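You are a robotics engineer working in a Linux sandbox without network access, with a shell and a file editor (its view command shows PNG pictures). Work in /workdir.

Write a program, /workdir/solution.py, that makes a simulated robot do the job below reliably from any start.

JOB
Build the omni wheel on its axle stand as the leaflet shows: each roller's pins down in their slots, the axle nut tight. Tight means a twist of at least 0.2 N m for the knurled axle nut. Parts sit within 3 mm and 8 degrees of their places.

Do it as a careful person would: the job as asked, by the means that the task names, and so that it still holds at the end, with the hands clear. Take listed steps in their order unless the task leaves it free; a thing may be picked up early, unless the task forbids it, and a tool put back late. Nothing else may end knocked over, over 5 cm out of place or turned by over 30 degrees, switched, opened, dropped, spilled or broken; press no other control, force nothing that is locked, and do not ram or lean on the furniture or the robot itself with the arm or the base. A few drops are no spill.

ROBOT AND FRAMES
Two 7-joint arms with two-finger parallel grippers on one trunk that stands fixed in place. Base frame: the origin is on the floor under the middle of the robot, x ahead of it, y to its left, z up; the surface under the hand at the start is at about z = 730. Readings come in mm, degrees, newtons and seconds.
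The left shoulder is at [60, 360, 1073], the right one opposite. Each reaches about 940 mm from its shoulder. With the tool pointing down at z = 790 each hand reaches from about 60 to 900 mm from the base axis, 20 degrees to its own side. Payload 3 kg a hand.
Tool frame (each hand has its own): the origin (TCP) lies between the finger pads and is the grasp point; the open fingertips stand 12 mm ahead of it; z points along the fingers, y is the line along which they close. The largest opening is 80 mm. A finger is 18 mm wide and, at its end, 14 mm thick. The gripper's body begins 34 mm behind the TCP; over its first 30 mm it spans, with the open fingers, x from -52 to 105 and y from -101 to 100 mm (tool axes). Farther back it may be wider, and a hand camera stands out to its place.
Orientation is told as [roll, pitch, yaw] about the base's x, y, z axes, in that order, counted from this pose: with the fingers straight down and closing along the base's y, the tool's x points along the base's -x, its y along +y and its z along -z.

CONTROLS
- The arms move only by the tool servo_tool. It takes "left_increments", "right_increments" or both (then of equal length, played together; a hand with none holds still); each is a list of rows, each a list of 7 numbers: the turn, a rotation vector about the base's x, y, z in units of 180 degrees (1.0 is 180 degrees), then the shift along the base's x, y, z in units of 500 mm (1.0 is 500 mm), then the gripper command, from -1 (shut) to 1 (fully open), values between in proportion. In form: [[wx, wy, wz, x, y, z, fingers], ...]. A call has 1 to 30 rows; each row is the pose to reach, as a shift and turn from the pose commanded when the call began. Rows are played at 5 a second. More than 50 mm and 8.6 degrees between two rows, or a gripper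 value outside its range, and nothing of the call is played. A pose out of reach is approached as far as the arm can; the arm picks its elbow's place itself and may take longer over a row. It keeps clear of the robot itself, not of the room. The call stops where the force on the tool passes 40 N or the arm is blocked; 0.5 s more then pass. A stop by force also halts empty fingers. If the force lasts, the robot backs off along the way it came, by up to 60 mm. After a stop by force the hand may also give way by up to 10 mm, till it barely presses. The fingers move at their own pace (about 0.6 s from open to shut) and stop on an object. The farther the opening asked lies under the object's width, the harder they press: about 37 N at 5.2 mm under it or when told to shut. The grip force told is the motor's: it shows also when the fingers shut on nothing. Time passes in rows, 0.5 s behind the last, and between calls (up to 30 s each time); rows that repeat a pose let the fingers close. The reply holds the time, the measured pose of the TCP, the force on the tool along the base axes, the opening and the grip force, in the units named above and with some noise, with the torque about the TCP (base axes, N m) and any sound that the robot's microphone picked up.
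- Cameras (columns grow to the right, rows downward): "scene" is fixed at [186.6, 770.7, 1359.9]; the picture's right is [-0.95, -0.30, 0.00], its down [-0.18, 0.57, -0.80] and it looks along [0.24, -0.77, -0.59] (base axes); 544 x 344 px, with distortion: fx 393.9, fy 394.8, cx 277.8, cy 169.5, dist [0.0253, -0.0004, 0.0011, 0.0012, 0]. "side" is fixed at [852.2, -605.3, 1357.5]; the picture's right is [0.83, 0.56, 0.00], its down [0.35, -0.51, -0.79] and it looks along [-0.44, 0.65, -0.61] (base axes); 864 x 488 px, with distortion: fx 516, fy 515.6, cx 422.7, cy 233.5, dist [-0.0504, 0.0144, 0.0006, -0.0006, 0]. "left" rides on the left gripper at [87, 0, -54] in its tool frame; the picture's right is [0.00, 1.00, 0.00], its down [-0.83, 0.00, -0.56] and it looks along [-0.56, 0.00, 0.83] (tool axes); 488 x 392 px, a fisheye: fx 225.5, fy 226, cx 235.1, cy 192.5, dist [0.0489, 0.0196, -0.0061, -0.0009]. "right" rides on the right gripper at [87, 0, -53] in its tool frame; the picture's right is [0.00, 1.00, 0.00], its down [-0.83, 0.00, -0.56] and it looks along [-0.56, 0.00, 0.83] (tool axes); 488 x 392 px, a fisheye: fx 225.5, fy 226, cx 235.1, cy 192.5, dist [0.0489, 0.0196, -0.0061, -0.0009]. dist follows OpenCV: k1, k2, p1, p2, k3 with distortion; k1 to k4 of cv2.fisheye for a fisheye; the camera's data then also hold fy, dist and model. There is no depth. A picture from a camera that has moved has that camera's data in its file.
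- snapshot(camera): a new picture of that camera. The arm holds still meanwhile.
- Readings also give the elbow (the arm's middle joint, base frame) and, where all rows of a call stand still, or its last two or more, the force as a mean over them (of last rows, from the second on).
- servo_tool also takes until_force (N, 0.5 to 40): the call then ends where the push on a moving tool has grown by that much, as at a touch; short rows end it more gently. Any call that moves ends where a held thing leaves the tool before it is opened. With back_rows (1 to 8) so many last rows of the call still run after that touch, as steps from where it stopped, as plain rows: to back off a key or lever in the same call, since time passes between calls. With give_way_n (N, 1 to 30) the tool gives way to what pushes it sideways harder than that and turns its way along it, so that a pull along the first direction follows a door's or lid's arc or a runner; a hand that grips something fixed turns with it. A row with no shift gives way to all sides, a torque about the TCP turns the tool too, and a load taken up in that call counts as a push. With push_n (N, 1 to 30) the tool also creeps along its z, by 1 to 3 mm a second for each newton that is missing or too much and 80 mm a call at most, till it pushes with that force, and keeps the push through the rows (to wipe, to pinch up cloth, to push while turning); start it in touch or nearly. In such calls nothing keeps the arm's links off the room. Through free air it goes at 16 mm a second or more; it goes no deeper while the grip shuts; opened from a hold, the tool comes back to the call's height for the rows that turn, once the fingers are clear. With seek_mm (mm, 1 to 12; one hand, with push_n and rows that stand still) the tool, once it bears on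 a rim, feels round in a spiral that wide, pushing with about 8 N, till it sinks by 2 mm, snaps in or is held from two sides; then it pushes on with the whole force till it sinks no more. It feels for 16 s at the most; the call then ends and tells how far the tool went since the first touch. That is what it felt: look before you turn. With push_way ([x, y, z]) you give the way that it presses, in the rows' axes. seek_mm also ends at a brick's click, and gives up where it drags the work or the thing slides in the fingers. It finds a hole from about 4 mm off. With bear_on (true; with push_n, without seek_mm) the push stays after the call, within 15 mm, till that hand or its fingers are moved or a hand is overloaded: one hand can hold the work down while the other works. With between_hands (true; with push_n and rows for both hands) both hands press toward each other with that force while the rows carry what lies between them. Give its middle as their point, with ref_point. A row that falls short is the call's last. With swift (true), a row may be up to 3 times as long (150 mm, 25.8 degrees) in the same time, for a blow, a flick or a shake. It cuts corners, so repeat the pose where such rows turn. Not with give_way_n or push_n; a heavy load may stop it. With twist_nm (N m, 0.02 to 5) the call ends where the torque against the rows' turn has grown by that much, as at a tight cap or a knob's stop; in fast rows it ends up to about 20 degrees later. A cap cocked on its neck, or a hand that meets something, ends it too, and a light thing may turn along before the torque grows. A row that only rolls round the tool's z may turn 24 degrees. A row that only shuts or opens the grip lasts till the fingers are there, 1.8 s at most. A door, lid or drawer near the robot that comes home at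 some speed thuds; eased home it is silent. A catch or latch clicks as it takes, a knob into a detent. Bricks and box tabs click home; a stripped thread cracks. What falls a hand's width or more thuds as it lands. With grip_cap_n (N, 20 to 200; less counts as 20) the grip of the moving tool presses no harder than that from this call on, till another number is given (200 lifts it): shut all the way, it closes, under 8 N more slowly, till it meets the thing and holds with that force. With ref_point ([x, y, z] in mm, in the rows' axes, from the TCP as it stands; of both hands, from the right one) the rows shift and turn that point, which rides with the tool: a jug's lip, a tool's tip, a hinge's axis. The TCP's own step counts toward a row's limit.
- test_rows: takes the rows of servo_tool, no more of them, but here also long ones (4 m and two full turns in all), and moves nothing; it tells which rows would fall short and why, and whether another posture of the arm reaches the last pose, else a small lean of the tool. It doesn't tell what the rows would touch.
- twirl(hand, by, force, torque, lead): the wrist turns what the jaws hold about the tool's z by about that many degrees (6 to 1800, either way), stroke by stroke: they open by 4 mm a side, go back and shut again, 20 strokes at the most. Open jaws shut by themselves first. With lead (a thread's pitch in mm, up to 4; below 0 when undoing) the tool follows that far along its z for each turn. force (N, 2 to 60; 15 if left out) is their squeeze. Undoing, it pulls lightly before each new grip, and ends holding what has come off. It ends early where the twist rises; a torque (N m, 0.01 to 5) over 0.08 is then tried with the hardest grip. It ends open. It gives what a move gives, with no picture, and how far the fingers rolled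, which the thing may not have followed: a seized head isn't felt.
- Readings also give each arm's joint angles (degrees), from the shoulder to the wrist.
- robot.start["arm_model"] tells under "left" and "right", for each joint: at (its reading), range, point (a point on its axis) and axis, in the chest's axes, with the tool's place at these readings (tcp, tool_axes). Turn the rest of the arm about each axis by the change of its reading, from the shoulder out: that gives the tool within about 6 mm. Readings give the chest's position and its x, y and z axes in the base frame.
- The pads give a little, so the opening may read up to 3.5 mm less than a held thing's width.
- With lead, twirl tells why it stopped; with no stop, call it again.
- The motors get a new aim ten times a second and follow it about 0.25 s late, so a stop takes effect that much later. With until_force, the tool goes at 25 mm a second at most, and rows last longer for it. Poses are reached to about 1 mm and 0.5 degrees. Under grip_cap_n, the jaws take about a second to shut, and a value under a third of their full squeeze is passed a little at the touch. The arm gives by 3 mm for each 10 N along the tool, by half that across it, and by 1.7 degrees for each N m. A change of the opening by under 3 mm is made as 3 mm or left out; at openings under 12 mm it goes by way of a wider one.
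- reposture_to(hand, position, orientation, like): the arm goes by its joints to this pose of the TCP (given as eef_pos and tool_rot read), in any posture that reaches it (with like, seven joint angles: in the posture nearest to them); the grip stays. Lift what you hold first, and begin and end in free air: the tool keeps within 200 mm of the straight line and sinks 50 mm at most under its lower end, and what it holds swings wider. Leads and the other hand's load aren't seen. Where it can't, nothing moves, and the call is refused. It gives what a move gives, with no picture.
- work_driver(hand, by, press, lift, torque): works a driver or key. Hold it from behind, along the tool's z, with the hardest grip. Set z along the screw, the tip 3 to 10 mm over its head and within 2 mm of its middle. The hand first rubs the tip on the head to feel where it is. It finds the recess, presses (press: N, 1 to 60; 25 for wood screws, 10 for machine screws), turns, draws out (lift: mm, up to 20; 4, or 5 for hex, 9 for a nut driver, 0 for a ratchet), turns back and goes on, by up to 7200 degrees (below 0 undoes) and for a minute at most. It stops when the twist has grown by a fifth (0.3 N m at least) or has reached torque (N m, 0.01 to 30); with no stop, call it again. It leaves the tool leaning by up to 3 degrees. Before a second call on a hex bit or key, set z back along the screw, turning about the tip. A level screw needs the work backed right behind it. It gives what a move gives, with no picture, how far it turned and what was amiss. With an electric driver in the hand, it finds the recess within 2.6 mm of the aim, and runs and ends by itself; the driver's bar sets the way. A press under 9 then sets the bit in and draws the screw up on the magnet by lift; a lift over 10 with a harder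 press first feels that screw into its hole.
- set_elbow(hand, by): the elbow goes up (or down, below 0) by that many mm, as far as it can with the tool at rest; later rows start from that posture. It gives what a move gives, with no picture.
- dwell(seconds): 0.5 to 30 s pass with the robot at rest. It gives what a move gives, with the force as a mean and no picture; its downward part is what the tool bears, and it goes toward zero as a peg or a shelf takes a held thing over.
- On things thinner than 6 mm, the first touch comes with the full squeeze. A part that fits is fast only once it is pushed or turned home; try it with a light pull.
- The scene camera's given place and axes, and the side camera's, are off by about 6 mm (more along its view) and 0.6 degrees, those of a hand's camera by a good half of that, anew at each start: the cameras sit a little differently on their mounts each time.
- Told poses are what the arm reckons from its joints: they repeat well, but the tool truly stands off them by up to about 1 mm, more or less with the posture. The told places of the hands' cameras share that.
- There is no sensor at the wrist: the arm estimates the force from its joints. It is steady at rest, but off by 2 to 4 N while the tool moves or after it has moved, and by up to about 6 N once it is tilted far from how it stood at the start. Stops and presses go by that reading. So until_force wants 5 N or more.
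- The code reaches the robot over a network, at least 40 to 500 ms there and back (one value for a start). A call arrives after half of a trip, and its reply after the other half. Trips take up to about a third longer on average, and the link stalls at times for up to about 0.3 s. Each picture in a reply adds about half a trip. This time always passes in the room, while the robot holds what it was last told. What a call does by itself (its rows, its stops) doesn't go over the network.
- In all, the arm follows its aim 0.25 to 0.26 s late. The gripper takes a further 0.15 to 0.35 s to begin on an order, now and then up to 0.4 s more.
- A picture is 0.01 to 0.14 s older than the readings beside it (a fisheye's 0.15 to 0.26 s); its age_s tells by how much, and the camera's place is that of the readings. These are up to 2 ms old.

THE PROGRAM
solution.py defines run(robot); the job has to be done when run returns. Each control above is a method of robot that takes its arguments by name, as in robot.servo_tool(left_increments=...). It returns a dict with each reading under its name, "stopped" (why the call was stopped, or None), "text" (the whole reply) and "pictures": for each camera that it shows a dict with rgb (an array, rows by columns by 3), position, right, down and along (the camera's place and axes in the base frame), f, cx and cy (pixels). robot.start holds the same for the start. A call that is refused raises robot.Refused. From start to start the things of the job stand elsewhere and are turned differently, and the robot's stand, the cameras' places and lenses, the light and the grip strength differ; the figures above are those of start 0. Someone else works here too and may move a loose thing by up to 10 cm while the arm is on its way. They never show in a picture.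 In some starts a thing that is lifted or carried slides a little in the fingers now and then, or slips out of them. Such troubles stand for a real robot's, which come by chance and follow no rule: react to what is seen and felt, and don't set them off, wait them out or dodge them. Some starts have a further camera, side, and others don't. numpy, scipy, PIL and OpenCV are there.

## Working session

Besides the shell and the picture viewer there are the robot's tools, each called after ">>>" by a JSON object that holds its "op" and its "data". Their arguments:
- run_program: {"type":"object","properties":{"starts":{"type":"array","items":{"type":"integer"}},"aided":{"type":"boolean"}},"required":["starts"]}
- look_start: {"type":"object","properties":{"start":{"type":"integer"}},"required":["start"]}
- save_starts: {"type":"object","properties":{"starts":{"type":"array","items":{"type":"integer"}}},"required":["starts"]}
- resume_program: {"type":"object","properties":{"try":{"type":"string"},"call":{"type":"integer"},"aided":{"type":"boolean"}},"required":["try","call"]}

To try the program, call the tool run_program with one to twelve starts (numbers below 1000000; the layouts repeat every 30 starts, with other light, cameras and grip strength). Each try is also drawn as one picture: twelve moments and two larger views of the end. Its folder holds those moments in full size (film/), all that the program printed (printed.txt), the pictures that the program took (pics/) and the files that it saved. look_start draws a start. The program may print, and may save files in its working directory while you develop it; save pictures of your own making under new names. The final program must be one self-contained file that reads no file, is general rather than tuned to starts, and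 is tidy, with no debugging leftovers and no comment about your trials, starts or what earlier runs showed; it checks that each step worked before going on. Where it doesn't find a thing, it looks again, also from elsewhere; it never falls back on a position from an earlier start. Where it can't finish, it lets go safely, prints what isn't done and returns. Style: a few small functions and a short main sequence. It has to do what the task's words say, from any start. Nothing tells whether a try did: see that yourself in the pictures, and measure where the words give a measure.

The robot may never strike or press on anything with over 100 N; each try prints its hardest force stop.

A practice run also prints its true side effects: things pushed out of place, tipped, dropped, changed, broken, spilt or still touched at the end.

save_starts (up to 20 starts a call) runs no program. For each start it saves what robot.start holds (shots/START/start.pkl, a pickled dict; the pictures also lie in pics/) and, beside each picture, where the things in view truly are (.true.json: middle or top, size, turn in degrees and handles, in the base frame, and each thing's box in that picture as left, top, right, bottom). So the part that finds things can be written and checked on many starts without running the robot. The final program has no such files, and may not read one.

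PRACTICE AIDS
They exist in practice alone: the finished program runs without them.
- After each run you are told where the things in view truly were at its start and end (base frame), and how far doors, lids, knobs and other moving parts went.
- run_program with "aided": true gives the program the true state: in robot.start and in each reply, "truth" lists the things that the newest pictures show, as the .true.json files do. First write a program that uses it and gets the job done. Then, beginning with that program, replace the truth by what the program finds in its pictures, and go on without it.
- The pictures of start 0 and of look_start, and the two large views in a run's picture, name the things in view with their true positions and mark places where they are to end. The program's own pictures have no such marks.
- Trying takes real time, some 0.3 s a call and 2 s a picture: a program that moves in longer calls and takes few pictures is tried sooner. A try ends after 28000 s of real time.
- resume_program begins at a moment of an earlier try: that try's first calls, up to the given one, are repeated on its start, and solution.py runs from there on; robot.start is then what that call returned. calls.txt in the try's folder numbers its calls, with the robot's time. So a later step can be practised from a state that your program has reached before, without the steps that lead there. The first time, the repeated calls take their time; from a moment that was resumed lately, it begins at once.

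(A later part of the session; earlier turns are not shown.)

```bash
cd /workdir && sed -n 420,760p solution.py
```

```text
    off_colour = np.clip(off_tint, 0, 1) + np.clip(colours.max(-1) - part.light, 0, 1)
    scores = []
    for yaw in yaws:
        area, rim = template(part.outlines, yaw, cell)
        pairs = (edges.real, rim.real), (edges.imag, rim.imag), (off_colour, -area)
        scores.append(sum(cv2.filter2D(layer, -1, kernel, borderType=cv2.BORDER_REPLICATE) for layer, kernel in pairs))
    score, turn = np.max(scores, 0), np.argmax(scores, 0)
    peaks = map(tuple, np.argwhere((score == ndimage.maximum_filter(score, int(30 / cell))) & (score > 0.1)))
    peaks = sorted(peaks, key=lambda peak: -score[peak])
    return [raised(pose(points[peak], yaws[turn[peak]]), part.rest - part.level) for peak in peaks]


def best_fit(views, part, guess, screens):
    """The part's pose near guess, however it lies, and how well the pictures bear it out."""
    def vacant(T):
        return all(norm(between(T, place)[:3]) > 10 for other, place in screens if other is part)

    seen = next(filter(vacant, sightings(views, part, guess, (45, 45), 1.5)), guess)
    if part is ROLLER and seen is guess:
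        return guess, 0.0
    ray = sum(unit(view.camera()[:3, 3] - seen[:3, 3]) for view in views)
    ways = {STAND: [pose(yaw=yaw) for yaw in range(0, 90, 15)],
            RACK: [pose((0, y, 0)) for y in (-42, 0, 42)],
            ROLLER: [pose((x, 0, 0), yaw) for x in (0, -7, 7) for yaw in (0, -25, 25)],
            NUT: [pose((0, 0, 0), *way) for way in [(0, 0), (0, 180), *product(range(0, 360, 45), (40, 90, 140))]]}
    starts = [nudged(seen, -depth * ray / ray[2]) @ way for way in ways.get(part, [pose()]) for depth in (0, 9)]
    fits = [refit(views, part, start, LOOSE, screens) for start in (guess, *starts)]
    return likeliest((T, vacant(T) * score) for T, score in fits)


def fit_camera(views, part, guess):
    """Corrects the camera's seat on the hand till the views agree on a part on the board; gives its pose."""
    starts = [nudged(guess, (x, y, 0)) for x in (-6, 0, 6) for y in (-6, 0, 6)]
    singly = [likeliest(refit([view], part, T, AFLOAT) for T in starts)[0] for view in views]
    effects = np.vstack([np.c_[view.told[:3, :3], -np.eye(3, 2)] for view in views])
    shifts = np.linalg.pinv(effects) @ np.concatenate([between(T, guess)[:3] for T in singly])
    views[0].mount[:3, 3] += shifts[:3]
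    return fit(views, part, nudged(guess, (*shifts[3:], 0)), FLAT, (7, 5, 3, 2, 2), calibrate=True)


# ---------------------------------------------------------------- the arms

class Arm:
    """One arm: aim is its commanded pose, at its measured one, and load lies at grip in the hand."""

    def __init__(self, robot, name):
        self.robot, self.name, self.side = robot, name, 1 if name == "left" else -1
        self.mount, self.load, self.grip = np.eye(4), None, None
        self.read(robot.start)
        self.aim, self.opening = self.at, OPEN

    def read(self, reply):
        roll, pitch, yaw = reply[self.name + "_tool_rot"]
        self.at = pose(reply[self.name + "_eef_pos"], yaw, pitch, roll)
        self.gap, self.joints = reply[self.name + "_finger_gap"], reply[self.name + "_joint angles"]
        self.push = reply[self.name + "_ft_force"][2]
        if self.load:
            self.load.T = self.at @ self.grip

    def outward(self, T):
        """From the shoulder to where the hand meets the arm."""
        return backed(T, 210)[:3, 3] - (60, 360 * self.side, 1073)

    def stretch(self, T):
        """The distance from the shoulder to the wrist, which sits beside the hand's axis."""
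        x, y, z = self.outward(T) @ T[:3, :3]
        return np.hypot(np.hypot(x, y) - 88, z)

    def ease(self, T):
        """How far a pose lies within the arm's range, and clear of the other shoulder."""
        across = apart(backed(T, 210), pose((60, -360 * self.side, 0))) - 215
        return min((self.stretch(T) - NEAR) / 2, FAR - self.stretch(T), across)

    def within(self, T):
        """T, shifted level into the arm's range if need be."""
        return nudged(T, unit(self.outward(T) * (1, 1, 0)) * (np.clip(self.stretch(T), NEAR, FAR) - self.stretch(T)))

    def mid_yaw(self, T):
        return heading(self.outward(T)) - 45 * self.side

    def angles(self, T):
        """Yaw, pitch and roll, the yaw counted as the wrist can turn."""
        roll, pitch, yaw = Rotation.from_matrix(T[:3, :3]).as_euler("xyz", degrees=True)
        return np.array([self.mid_yaw(T) + wrap(yaw - self.mid_yaw(T)), pitch, roll])

    def wound(self, T):
        """How far the wrist is turned from its middle."""
        return self.angles(T)[0] - self.mid_yaw(T)

    def play(self, poses, **options):
        """Plays poses through the servo; tells why it was stopped."""
        for k in range(0, len(poses), 22):
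            steps = [between(self.aim, T) for T in poses[k:k + 22]]
            rows = [np.r_[step[3:] / 180, step[:3] / 500, self.opening / 40 - 1].tolist() for step in steps]
            reply = self.robot.servo_tool(**{self.name + "_increments": rows}, **options)
            self.read(reply)
            short = "out of reach" in reply["text"]
            self.aim = self.at if reply["stopped"] or short else poses[k:k + 22][-1]
            if self.load and self.gap < 8:
                self.load.T, self.load = pose((*self.at[:2, 3], BOARD + self.load.part.rest)), None
                raise Mishap("it slipped out of the fingers")
            if short:
                raise Mishap("the hand can't get there")
            if reply["stopped"]:
                return reply["stopped"]

    def move(self, *goals, speed=180.0):
        """Goes straight from goal to goal at speed (mm/s)."""
        marks, poses = [np.r_[T[:3, 3], self.angles(T)] for T in (self.aim, *goals)], []
        for a, b in zip(marks, marks[1:]):
            n = int(max(norm((b - a)[:3]) * 5 / speed, abs(b - a)[3:].sum() / 8)) + 1
            poses += [self.within(pose(v[:3], *v[3:])) for v in np.linspace(a, b, n + 1)[1:]]
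            poses.append(poses[-1])
        stopped = self.play(poses)
        if stopped:
            raise Mishap(stopped)

    def travel(self, T):
        """Goes up, across over everything on the board, and down to T."""
        if not self.opening and not self.load:
            self.fingers(OPEN)
        start, end = (raised(P, max(0, CLEAR - P[2, 3])) for P in (self.aim, T))
        self.move(start, end, T, speed=100 if self.load else 180)
        for _ in range(3):
            if abs(self.joints[2]) > 30:
                self.read(self.robot.set_elbow(hand=self.name, by=200))

    def settle(self, T):
        """Goes to a pose nearby and works off what is left of the error."""
        self.move(T, speed=60)
        for _ in range(4):
            error = between(self.at, T)
            if norm(error[:3]) < 0.4 and norm(error[3:]) < 0.6:
                break
            self.move(nudged(self.aim, 0.7 * error[:3], 0.7 * error[3:]))
        if norm(between(self.at, T)) > 3:
            raise Mishap("the hand can't get there")
        self.aim = T

    def lower(self, T):
        """Feels its way down to T in short steps; tells how far short of it the hand was held up."""
        start, way, push = self.aim, between(self.aim, T), min(self.push, 6)
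        for share in np.linspace(0, 1, int(norm(way[:3]) / 3.6) + 2)[1:]:
            self.move(nudged(start, share * way[:3], share * way[3:]), speed=20)
            if self.at[2, 3] - self.aim[2, 3] > 1.8 and self.push - push > 6:
                break
        return self.at[2, 3] - T[2, 3]

    def reaches(self, T, height):
        """Comes down on T from that height; tells whether the hand got there."""
        self.settle(backed(T, height))
        return self.lower(T) < 2.3

    def screw(self, by, twist, shift):
        """Turns clockwise along the thread, with a further shift; tells whether that much twist stopped it."""
        shift, turn = np.subtract(shift, (0, 0, LEAD * by / 360)), -by * self.aim[:3, 2]
        poses = [nudged(self.aim, share * shift, share * turn) for share in np.linspace(0, 1, int(by / 8) + 2)[1:]]
        stopped = self.play(poses, twist_nm=twist)
        if stopped and "torque" not in stopped:
            raise Mishap(stopped)
        return bool(stopped)

    def fingers(self, opening):
        self.opening = opening
        if opening:
            self.load = None
        self.move(self.aim)

    def tangled(self):
        return abs(self.joints[2]) > 60

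    def park(self):
        """Goes aside, and there brings the elbow back up if it has wandered."""
        self.travel(pose((420, 620 * self.side, 1060)))
        if self.tangled():
            self.read(self.robot.reposture_to(hand=self.name, position=self.aim[:3, 3].tolist(),
                                              orientation=[0, 0, 0], like=[-36, -20, 0, 140, 0, 60, -36]))
            self.aim = self.at

    def look(self):
        picture = self.robot.snapshot(camera=self.name)["pictures"][self.name]
        return View(picture, self.at, self.gap, self.mount, [(self.load.part, self.load.T)] if self.load else [])


# ---------------------------------------------------------------- what lies where

SWEEPS = [(0, 540, 1010), (1, 540, 1010), (0, 420, 940), (1, 420, 940)]     # arm, x and z of a row of looks


def hand_points(H, opening=OPEN):
    """Points on the undersides of the fingers, the hand's body and its camera."""
    rows = [((-9, 0, 9), opening / 2 + np.array([0, 5, 10, 14]), -TIP), ((-9, 9), [opening / 2 + 22], 10),
            (range(-32, 33, 8), range(5, 102, 8), 34), (range(-105, 53, 12), (0, 15, 30), 38.5)]
    return carry(H, np.array([(x, side * y, z) for xs, ys, z in rows for x in xs for y in ys for side in (-1, 1)]))


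class Thing:
    """A part, where it was last seen, whether that is known closely, and the grips tried on it."""

    def __init__(self, part, T, sure=False):
        self.part, self.T, self.sure, self.tried = part, T, sure, []


class Bench:
    """The arms, the loose things, and the wheel as far as it is built."""

    def __init__(self, robot):
        self.arms = [Arm(robot, "left"), Arm(robot, "right")]
        self.arm, self.board, self.stand = self.arms[1], None, None
        self.things, self.built = [], [(STAND, pose())]

    def use(self, arm):
        """One arm works at a time; the other waits aside."""
        if arm is not self.arm and not self.arm.load:
            self.arm.park()
            self.arm = arm
        return self.arm

    def use_at(self, T):
        return self.use(max(self.arms, key=lambda arm: min(arm.ease(pose(T[:3, 3])), 40) + (arm is self.arm)))

    def wheel(self):
        return [(part, self.stand.T @ seat) for part, seat in self.built]

    def top(self):
        """The uppermost plate, or the bare stand, and its seat."""
        return [(part, seat) for part, seat in self.built if not part.rolls][-1]

    def others(self, thing):
        """Everything but thing, as parts and poses."""
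        loose = [(other.part, other.T) for other in self.things if other not in (thing, self.stand, self.arm.load)]
        return loose + (self.wheel() if self.stand not in (None, thing) else [])

    def screens(self, thing, T):
        """What may hide some of a thing at T; for the stand, some of its uppermost plate."""
        if thing is self.stand:
            return [(part, T @ seat) for part, seat in self.built if part is not self.top()[0]]
        return [(part, place) for part, place in self.others(thing) if apart(place, T) < 90]

    def room(self, points, thing=None, board=True):
        """How far the points stay from everything but thing; a gap above a thing counts tenfold."""
        gaps = [10 * (points[:, 2].min() - TABLE)]
        for part, T in [(MAT, self.board)] * board + self.others(thing):
            x, *half, rounding, top = part.bulk
            p = carry(inv(T), points)
            beside = norm(np.maximum(abs(abs(p[:, :2]) - (x, 0)) - half, 0), axis=1) - rounding
            gaps.append(np.maximum(beside, 10 * (p[:, 2] - top)).min())
        return min(gaps)

    def cost(self, arm, H, thing, opening=OPEN):
        """How awkward a hand pose is: cramped, far out, leaning or near the leaflet; infinite if barred."""
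        points = hand_points(H, opening)
        room = self.room(points, thing)
        if room < 2 or arm.ease(H) < 0 or abs(arm.wound(H)) > 145 or tilt(H) > LEANS[1] + 1:
            return np.inf
        strain = 0.1 * tilt(H) + 0.02 * abs(arm.wound(H)) - min(arm.ease(H), 40) / 3
        return strain + 0.03 * points[:, 0].max() - min(room, 20)

    def sweep(self, arm, x, z):
        arm, views = self.use(self.arms[arm]), []
        for y in (320, 140, -40, -220):
            arm.travel(pose((x, y * arm.side, z), 0, 20))
            views.append(arm.look())
        return views

    def candidates(self, views, part, thing=None, height=0.0):
        """Where on and round the board the views show the part, leaving out what else is known."""
        yaws = heading(self.board[:, 0]) + np.arange(-1, 2) if part is RACK else None
        found = sightings(views, part, raised(self.board, part.rest + height), (230, 430), 2, yaws)
        known = [place for other, place in self.others(thing) if (other is RACK) == (part is RACK)]
        return [T for T in found if all(apart(T, place) > (90 if part is RACK else 20) for place in known)]

    def circle(self, arm, T, yaws=(-30, 30, 90)):
        """Pictures of a place from several sides, from as near as there is room."""
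        middle = pose(T[:3, 3], arm.mid_yaw(pose(T[:3, 3])))
        hands = [middle @ pose(yaw=yaw * arm.side) @ pose((25, 0, 55)) for yaw in yaws]
        if arm.load or apart(T, self.stand.T) < 170:
            hands = [raised(H, max(0, CLEAR - H[2, 3])) for H in hands]
        arm.travel(hands[0])
        views = [arm.look()]
        for H in hands[1:]:
            arm.move(H)
            views.append(arm.look())
        return views


def survey(bench):
    """Finds the board and the rough places of everything on it."""
    wanted = [CARRIER, COVER, DOUBLE, NUT, STAND, RACK, RACK]
    for sweep in SWEEPS:
        views = bench.sweep(*sweep)
        boards = sightings(views, MAT, pose((500, 50, BOARD)), (330, 540), 3, np.arange(-10, 11))
        bench.things, bench.stand = [], None
        for bench.board, part in product(boards[:1], wanted):
            bench.things += [Thing(part, T) for T in bench.candidates(views, part)[:1]]
        if len(bench.things) == len(wanted):
            bench.stand = bench.things[wanted.index(STAND)]
            return
    raise Failed("not all parts are to be seen")


def calibrate(bench, arm):
    """Learns how the camera sits on the hand from a flat thing seen from three sides."""
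    flat = [thing for thing in bench.things if thing.part in (CARRIER, COVER, RACK)]
    for thing in sorted(flat, key=lambda thing: -min(arm.ease(thing.T), apart(thing.T, bench.stand.T) - 100)):
        views = bench.circle(bench.use(arm), thing.T, (-60, 20, 100))
        T = fit_camera(views, thing.part, thing.T)
        if all(agreement([view], thing.part, T) > 0.55 for view in views):
            return
        arm.mount[:] = pose()
    raise Failed(f"the {arm.name} camera shows no part clearly")


def guesses(bench, thing, part, seat):
    """Where to look: first where the thing was, then wherever new sweeps show something like it."""
    yield thing.T @ seat
    searched = {arm: [] for arm in bench.arms}
    for sweep in SWEEPS:
        found, before = bench.candidates(bench.sweep(*sweep), part, thing, seat[2, 3]), searched[bench.arm]
        for T in islice((T for T in found if all(apart(T, place) > 30 for place in before)), 3):
            before.append(T)
            yield T


def at_rest(part, T):
    """A measured pose made level if it nearly is, and then put on the surface that it nearly lies on."""
    if tilt(T) > (10 if part.rolls else 2.5):
        return T
    heights = [surface + part.rest for surface in (BOARD, TABLE) if abs(surface + part.rest - T[2, 3]) < 2.5]
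    return pose((*T[:2, 3], (heights + [T[2, 3]])[0]), heading(T[:, 0]))


def locate(bench, thing):
    """Measures a thing from close by; the stand is measured by the uppermost plate on it."""
    part, seat = bench.top() if thing is bench.stand else (thing.part, pose())
    for guess in guesses(bench, thing, part, seat):
        views = bench.circle(bench.use_at(guess), guess)
        T, score = best_fit(views, part, guess, bench.screens(thing, guess @ inv(seat)))
        if score > (0.36 if part is ROLLER else 0.5):
            T = min((T @ turn @ inv(seat) for turn in part.turns), key=lambda P: norm(between(thing.T, P)))
            thing.T, thing.sure = at_rest(thing.part, T), True
```

```bash
cd /workdir && sed -n 760,1072p solution.py
```

```text
            thing.T, thing.sure = at_rest(thing.part, T), True
            return
    raise Failed(f"the {thing.part.name} isn't to be found")


def take_stock(bench):
    survey(bench)
    for arm in bench.arms:
        calibrate(bench, arm)
    for rack in [thing for thing in bench.things if thing.part is RACK]:
        locate(bench, rack)
        bench.things += [Thing(ROLLER, rack.T @ pose((0, bed, 11), 90), True) for bed in BEDS]


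# ---------------------------------------------------------------- handling

DETOUR = 50     # the trouble of setting a thing down on the way to its seat
SIDESTEPS = [(0, 0, 0), (1, 0, 4), (-1, 0, -4), (0, 0.8, 8), (0, -0.8, -8), (2, 0, 0), (-2, 0, 0)]     # x, y, yaw


def lean(grip):
    """The hand's pitch that sets a part upright, as far as the table lets it, and what is then missing."""
    needed = -heading(grip[2::-2, 2])
    return np.clip(needed, *LEANS), abs(needed - np.clip(needed, *LEANS))


def spare_grips(part, T):
    """Hand poses, leaning every way, that take a cramped or toppled part to a better place."""
    if part is ROLLER:
        for turn, pitch in product(part.turns, (0, -20, 20)):
            yield T @ turn @ backed(pose(yaw=90, pitch=pitch), 6)
    if part is COVER:
        for yaw, pitch in product(range(0, 360, 15), (0, -20, 20)):
            yield T @ backed(pose((0, 0, 8.3 + 0.14 * abs(pitch)), yaw, pitch), TIP)
    if part is NUT:
        rim = pose(backed(T, 2.5)[:3, 3], heading(T[:, 2]), tilt(T))
        for turn, pitch in product(part.turns, (LEANS[0], -12, 0, 25, LEANS[1])):
            H = uppermost(rim @ turn)
            if tilt(H) < 20:
                yield H @ pose(pitch=pitch) @ pose((-5 * np.sign(pitch) * (tilt(T) > 135), 0, 8))


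def grips(thing):
    """Hand poses and openings for taking a thing, each with its trouble."""
    part, T = thing.part, thing.T
    if tilt(T) < (15 if part is NUT else 45):
        for turn, shy in product(part.turns, (0, 1.5)):
            yield T @ turn @ backed(part.grip, shy), OPEN, 20 * shy
    for H, shy in product(spare_grips(part, T), (0, 2, 4) if part is NUT else (0,)):
        yield raised(H, shy), 28 if part is ROLLER else OPEN, 2 * DETOUR + lean(inv(H) @ T)[1] + shy ** 2


def plan_pick(bench, thing, seat):
    """Chooses the arm and opening; gives the hand's pose, and whether the thing can go straight to its seat."""
    def cost(option):
        arm, H, opening, trouble = option
        failures = sum(other is arm and norm(between(before, H)) < 20 for other, before in thing.tried)
        return bench.cost(arm, H, thing, opening) + trouble + 5 * (arm is not bench.arm) + 15 * failures ** 2

    goal = pose((bench.stand.T @ seat)[:3, 3] + (0, 0, 50))
    best = min(((arm, H, opening, trouble + DETOUR * (arm.ease(goal) < 3))
                for H, opening, trouble in grips(thing) for arm in bench.arms), key=cost, default=None)
    if not best or np.isinf(cost(best)):
        raise Mishap("there is no room to take it")
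    arm, H, opening, trouble = best
    thing.tried.append((arm, H))
    bench.use(arm).opening = opening
    return H, trouble < DETOUR


def way_out(bench, thing):
    """The first shift of a thing just taken: up, and out from under the wheel's rim."""
    offset = between(bench.stand.T, thing.T)[:3]
    under = max(0, 56 + thing.part.bulk[3] - norm(offset[:2])) if offset[2] < 20 else 0
    return (*under * unit(offset[:2]), 12)


def pick(bench, thing, seat):
    """Takes a thing up; tells whether it can be mounted from this grip."""
    H, direct = plan_pick(bench, thing, seat)
    arm, grip = bench.arm, inv(H) @ thing.T
    arm.travel(backed(H, 18))
    view, spread = arm.look(), SLIDING if thing.part.rolls else NEARBY
    seen, score = refit([view], thing.part, thing.T, spread, bench.screens(thing, thing.T))
    if score < 0.3:
        raise Mishap("it isn't where it was")
    thing.T = seen
    if not any(arm.reaches(seen @ inv(grip) @ pose((x, 0, 0)), 14) for x in (0, 1.2, -1.2)):
        raise Mishap("the fingers don't go down round it")
    arm.fingers(0)
    arm.load, arm.grip = thing, grip
    arm.move(nudged(arm.aim, way_out(bench, thing)), speed=30)
    return direct


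def check_load(bench):
    """Measures how the load lies in the fingers; gives the picture."""
    arm = bench.arm
    view, part = arm.look(), arm.load.part
    T, score = refit([view], part, arm.load.T, HELD, bench.wheel())
    if score < 0.35:
        raise Mishap("it has shifted in the fingers")
    arm.grip, view.load = inv(arm.at) @ T, [(part, T)]
    return view


def free_spot(bench, seat):
    """A place for the load, clear of everything, in reach also of the arm that is to mount it."""
    def merit(T):
        free = bench.room(raised(T, 0.5)[None, :3, 3], arm.load, board=False) - arm.load.part.bulk[2]
        away = min(apart(T, bench.stand.T), 240)
        return min(free, 50, arm.ease(T), builder.ease(T), away - 90) + away / 10 - apart(T, arm.at) / 100

    arm, builder = bench.arm, max(bench.arms, key=lambda other: other.ease(bench.stand.T @ seat))
    return max((bench.board @ pose((x, y, 0)) for x in range(-100, 101, 20) for y in range(-260, 261, 20)), key=merit)


def set_aside(bench, seat):
    """Puts the load down on the board, as upright as can be."""
    arm, thing, spot = bench.arm, bench.arm.load, free_spot(bench, seat)
    H = pose(spot[:3, 3], 0, lean(arm.grip)[0])
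    H = raised(H, BOARD + 1 - min(thing.part.lowest(H @ arm.grip), hand_points(H)[:, 2].min()))
    hands = [nudged(H, turn=(0, 0, yaw)) for yaw in range(0, 360, 15)]
    H = min(hands, key=lambda hand: bench.cost(arm, raised(hand, 2), thing))
    arm.travel(raised(H, 14))
    arm.lower(H)
    arm.fingers(OPEN)
    arm.move(backed(arm.aim, 25), speed=50)


def track_wheel(bench, view, yaws=(0,)):
    """Corrects the stand's place by the uppermost plate on it; it may have turned by about one of yaws.

    Gives the stand's pose just as this picture has it.
    """
    stand, (top, level) = bench.stand, bench.top()
    spread = (*FLAT[:5], 0.1) if top is STAND else FLAT
    starts = [stand.T @ pose(yaw=yaw) for yaw in yaws]
    T, score = likeliest(refit([view], top, P @ level, spread, bench.screens(stand, P)) for P in starts)
    if score < 0.4:
        raise Mishap("the stand isn't where it was")
    stand.T = slid(stand.T, T @ inv(level))
    return T @ inv(level)


def line_up(bench, seat):
    """Measures the load and the wheel in one picture; gives the hand's pose that seats the load."""
    track_wheel(bench, check_load(bench))
    return bench.stand.T @ seat @ inv(bench.arm.grip)


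def insert(bench, seat):
    """Lowers the load into its seat; where it is held up, tries again a little to the side."""
    def cost(turn):
        hand = bench.stand.T @ seat @ turn @ inv(arm.grip)
        camera = hand @ pose((-87, 0, 0))
        return bench.cost(arm, raised(hand, 30), arm.load) - apart(camera, bench.stand.T) / 10

    arm, part = bench.arm, bench.arm.load.part
    height = 14 if part is ROLLER else 90 - part.lowest(seat)
    seat = seat @ min(part.turns, key=cost)
    H = bench.stand.T @ seat @ inv(arm.grip)
    arm.travel(backed(H, CLEAR - H[2, 3]))
    H = line_up(bench, seat)
    for x, y, yaw in SIDESTEPS:
        arm.move(backed(H, height), speed=60)
        H = line_up(bench, seat @ pose(yaw=yaw if part is CARRIER else yaw / 5)) @ pose((x, y, 0))
        short = 0 if part.rolls else max(0, 54 - (inv(bench.stand.T) @ H)[2, 3])    # the palm stays over the axle
        if arm.reaches(backed(H, short - 0.5), height - short):
            return
    raise Mishap("it doesn't go into its seat")


def is_seated(bench, thing, seat):
    x, y, z = (inv(bench.stand.T @ seat) @ thing.T)[:3, 3]
    play, depth, slant = {ROLLER: (1.7, 6, 20), NUT: (2.5, THREAD + 3, 10)}.get(thing.part, (4, 2, 2))
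    return np.hypot(x, y) < play and -depth < z < 2 and tilt(thing.T) < slant


def release(bench, seat):
    """Lets go, and checks that the part stays in its seat."""
    arm, thing = bench.arm, bench.arm.load
    arm.fingers(OPEN - 1)
    arm.move(backed(arm.aim, 22), arm.aim @ pose((0, 0, 25), -np.copysign(30, arm.wound(arm.aim))), speed=60)
    view = arm.look()
    if thing.part.rolls:
        track_wheel(bench, view)
        thing.T = fit([view], thing.part, bench.stand.T @ seat, SNUG, (2, 2), bench.wheel())
    else:
        thing.T, _ = refit([view], thing.part, bench.stand.T @ seat, NEARBY, bench.wheel())
    score = agreement([view], thing.part, thing.T, bench.wheel())
    if score < 0.45 or not is_seated(bench, thing, seat):
        raise Mishap("it doesn't sit in its seat")


def over_nut(arm, nut, height=0.0):
    """The hand's pose at the nut, with the wrist wound back for a stroke."""
    H = nut.T @ NUT.grip
    return H @ pose((0, 0, height), 135 - arm.wound(H))


def regrip_nut(bench, nut):
    """Lets go, winds the wrist back and takes the nut anew; tells how high over the cover it stands."""
    arm = bench.arm
    arm.fingers(OPEN)
    arm.move(over_nut(arm, nut, 4))
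    view = arm.look()
    home = track_wheel(bench, view, (0, -15, -30, -45)) @ NUT_HOME
    T, score = likeliest(refit([view], NUT, backed(home, h), THREADED, bench.wheel()) for h in (0, 3, 6, 9))
    height = (inv(home) @ T)[2, 3]
    if score < 0.45:
        raise Mishap("it isn't on the thread")
    nut.T = backed(bench.stand.T @ NUT_HOME, height)
    arm.settle(over_nut(arm, nut))
    arm.fingers(0)
    return height


def run_down(bench, nut):
    """Turns the nut in long strokes, keeping the stand in place, till it is nearly down; tells how nearly."""
    place = bench.stand.T
    bench.arm.travel(over_nut(bench.arm, nut, 4))
    for _ in range(14):
        height = regrip_nut(bench, nut)
        if height < 1.3:
            return height
        bench.arm.screw(min(270, (height - 0.9) * 360 / LEAD), 0.4, between(bench.stand.T, place)[:3] / 2)
    raise Mishap("it doesn't run down")


def tighten(bench, nut):
    """Turns the nut home, pressing so that the stand keeps its place.

    It is tight when, stroke after stroke, it stops the hand or takes the stand along, or when the
    fingers have turned on well past the end of the thread.
    """
    arm, firm = bench.arm, 0
    height = run_down(bench, nut)
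    for _ in range(int((height + 0.7) * 6 / LEAD) + 3):
        before = bench.stand.T
        arm.move(backed(arm.aim, -1.5))
        stopped = arm.screw(60, TWIST, (0, 0, -2.5))
        height = regrip_nut(bench, nut)
        dragged = between(bench.stand.T, before)[5] > 8
        firm = firm + 1 + dragged if stopped or dragged else 0
        if firm >= 3:
            break
    if height > 1.1:
        raise Mishap("it isn't down on the cover")


# ---------------------------------------------------------------- the job

def mount(bench, thing, seat):
    """One go at a step of the leaflet; tells whether the step is now done."""
    if bench.arm.load:
        set_aside(bench, seat)
    for each in (bench.stand, thing):
        if not each.sure:
            locate(bench, each)
    thing.sure = False
    if not is_seated(bench, thing, seat):
        if not pick(bench, thing, seat):
            return False
        insert(bench, seat)
        release(bench, seat)
    if thing.part is NUT:
        tighten(bench, thing)
    bench.things.remove(thing)
    bench.built.append((thing.part, seat))
    return True


def clear_hands(bench):
    if bench.arm.load:
        set_aside(bench, pose())
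    bench.arm.park()


def persist(name, action, bench, *arguments):
    """Repeats an action till it has worked."""
    for _ in range(10):
        try:
            if bench.arm.tangled():
                bench.arm.park()
            if action(bench, *arguments) is not False:
                return
        except (Mishap, bench.arm.robot.Refused) as why:
            print(f"{name}: {why}")
            if bench.stand:
                bench.stand.sure = False
    raise Failed(f"{name} keeps failing")


def build(bench):
    persist("looking round", take_stock, bench)
    for part, seat in STEPS:
        pieces = [thing for thing in bench.things if thing.part is part]
        thing = min(pieces, key=lambda piece: apart(piece.T, bench.stand.T))
        persist(f"mounting the {part.name}", mount, bench, thing, seat)
    print("The wheel is built and its nut is tight.")


def run(robot):
    bench = Bench(robot)
    try:
        try:
            build(bench)
        finally:
            persist("clearing the hands", clear_hands, bench)
    except Failed as why:
        left = [part.name for part, _ in STEPS[len(bench.built) - 1:]]
        print(f"Stopped: {why}. Not mounted: {', '.join(left) or 'nothing'}.")
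```

```bash
cd /workdir && cmp solution.py old/solution_034.py && echo same && ls | head -80; ls -d */ ; ls -d */*034* 2>/dev/null | head -20
```

```text
same
base.py
ed.py
exp.py
exp_full.py
exp_stack.py
fin.sh
fitdim.py
gam.py
geo.py
ins.py
ins2.py
lib.py
mk.sh
mkheld.py
mksets.py
mont.py
nut.py
old
pics
pl.py
rs.py
runs
shots
show.py
sm.sh
solution.py
src
st.py
start0
t1.py
t10.py
t11.py
t12.py
t13.py
t14.py
t15.py
t16.py
t17.py
t18.py
t19.py
t2.py
t20.py
t21.py
t22.py
t3.py
t4.py
t5.py
t6.py
t7.py
t8.py
t9.py
tab.py
tab2.py
tcal.py
tloc.py
tmc.py
tnut.py
tsur.py
v
old/
pics/
runs/
shots/
src/
start0/
v/
old/solution_034.py
runs/034_start3000
runs/034_start3004
runs/034_start3009
runs/034_start3011
runs/034_start3015
runs/034_start3017
runs/034_start3021
runs/034_start3023
runs/034_start3025
runs/034_start3027
runs/034_start3028
runs/034_start3029
```

```bash
cd /workdir && for d in runs/034_*; do echo "== $d"; cut -c1-200 $d/printed.txt; done; ls runs | tail -30
```

```text
== runs/034_start3000
The wheel is built and its nut is tight.
== runs/034_start3004
The wheel is built and its nut is tight.
== runs/034_start3009
The wheel is built and its nut is tight.
== runs/034_start3011
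The wheel is built and its nut is tight.
== runs/034_start3015
The wheel is built and its nut is tight.
== runs/034_start3017
mounting the roller: it slipped out of the fingers
mounting the roller: it slipped out of the fingers
mounting the axle nut: it slipped out of the fingers
mounting the axle nut: it slipped out of the fingers
mounting the axle nut: it slipped out of the fingers
mounting the axle nut: it slipped out of the fingers
The wheel is built and its nut is tight.
== runs/034_start3021
mounting the roller: it slipped out of the fingers
mounting the double carrier: stopped in row 12 (left hand): the arm was blocked (arm near the robot's body); the commanded pose is now the measured one
mounting the roller: it slipped out of the fingers
mounting the roller: there is no room to take it
mounting the roller: stopped in row 1 (right hand): the force on the tool passed its limit at 40 N (the readings are from after the stop); the commanded pose is now the measured one
The wheel is built and its nut is tight.
== runs/034_start3023
mounting the roller: it doesn't sit in its seat
The wheel is built and its nut is tight.
== runs/034_start3025
The wheel is built and its nut is tight.
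== runs/034_start3027
mounting the cover: it doesn't go into its seat
The wheel is built and its nut is tight.
== runs/034_start3028
mounting the roller: it doesn't sit in its seat
The wheel is built and its nut is tight.
== runs/034_start3029
The wheel is built and its nut is tight.
031_start1003
031_start1006
031_start1008
031_start1009
031_start1010
031_start1011
031_start1012
031_start1013
031_start1014
031_start1016
031_start1021
031_start1022
032_start1008
032_start1011
032_start1013
033_start1013
034_start3000
034_start3004
034_start3009
034_start3011
034_start3015
034_start3017
034_start3021
034_start3023
034_start3025
034_start3027
034_start3028
034_start3029
035_start3021
036_start3027
```

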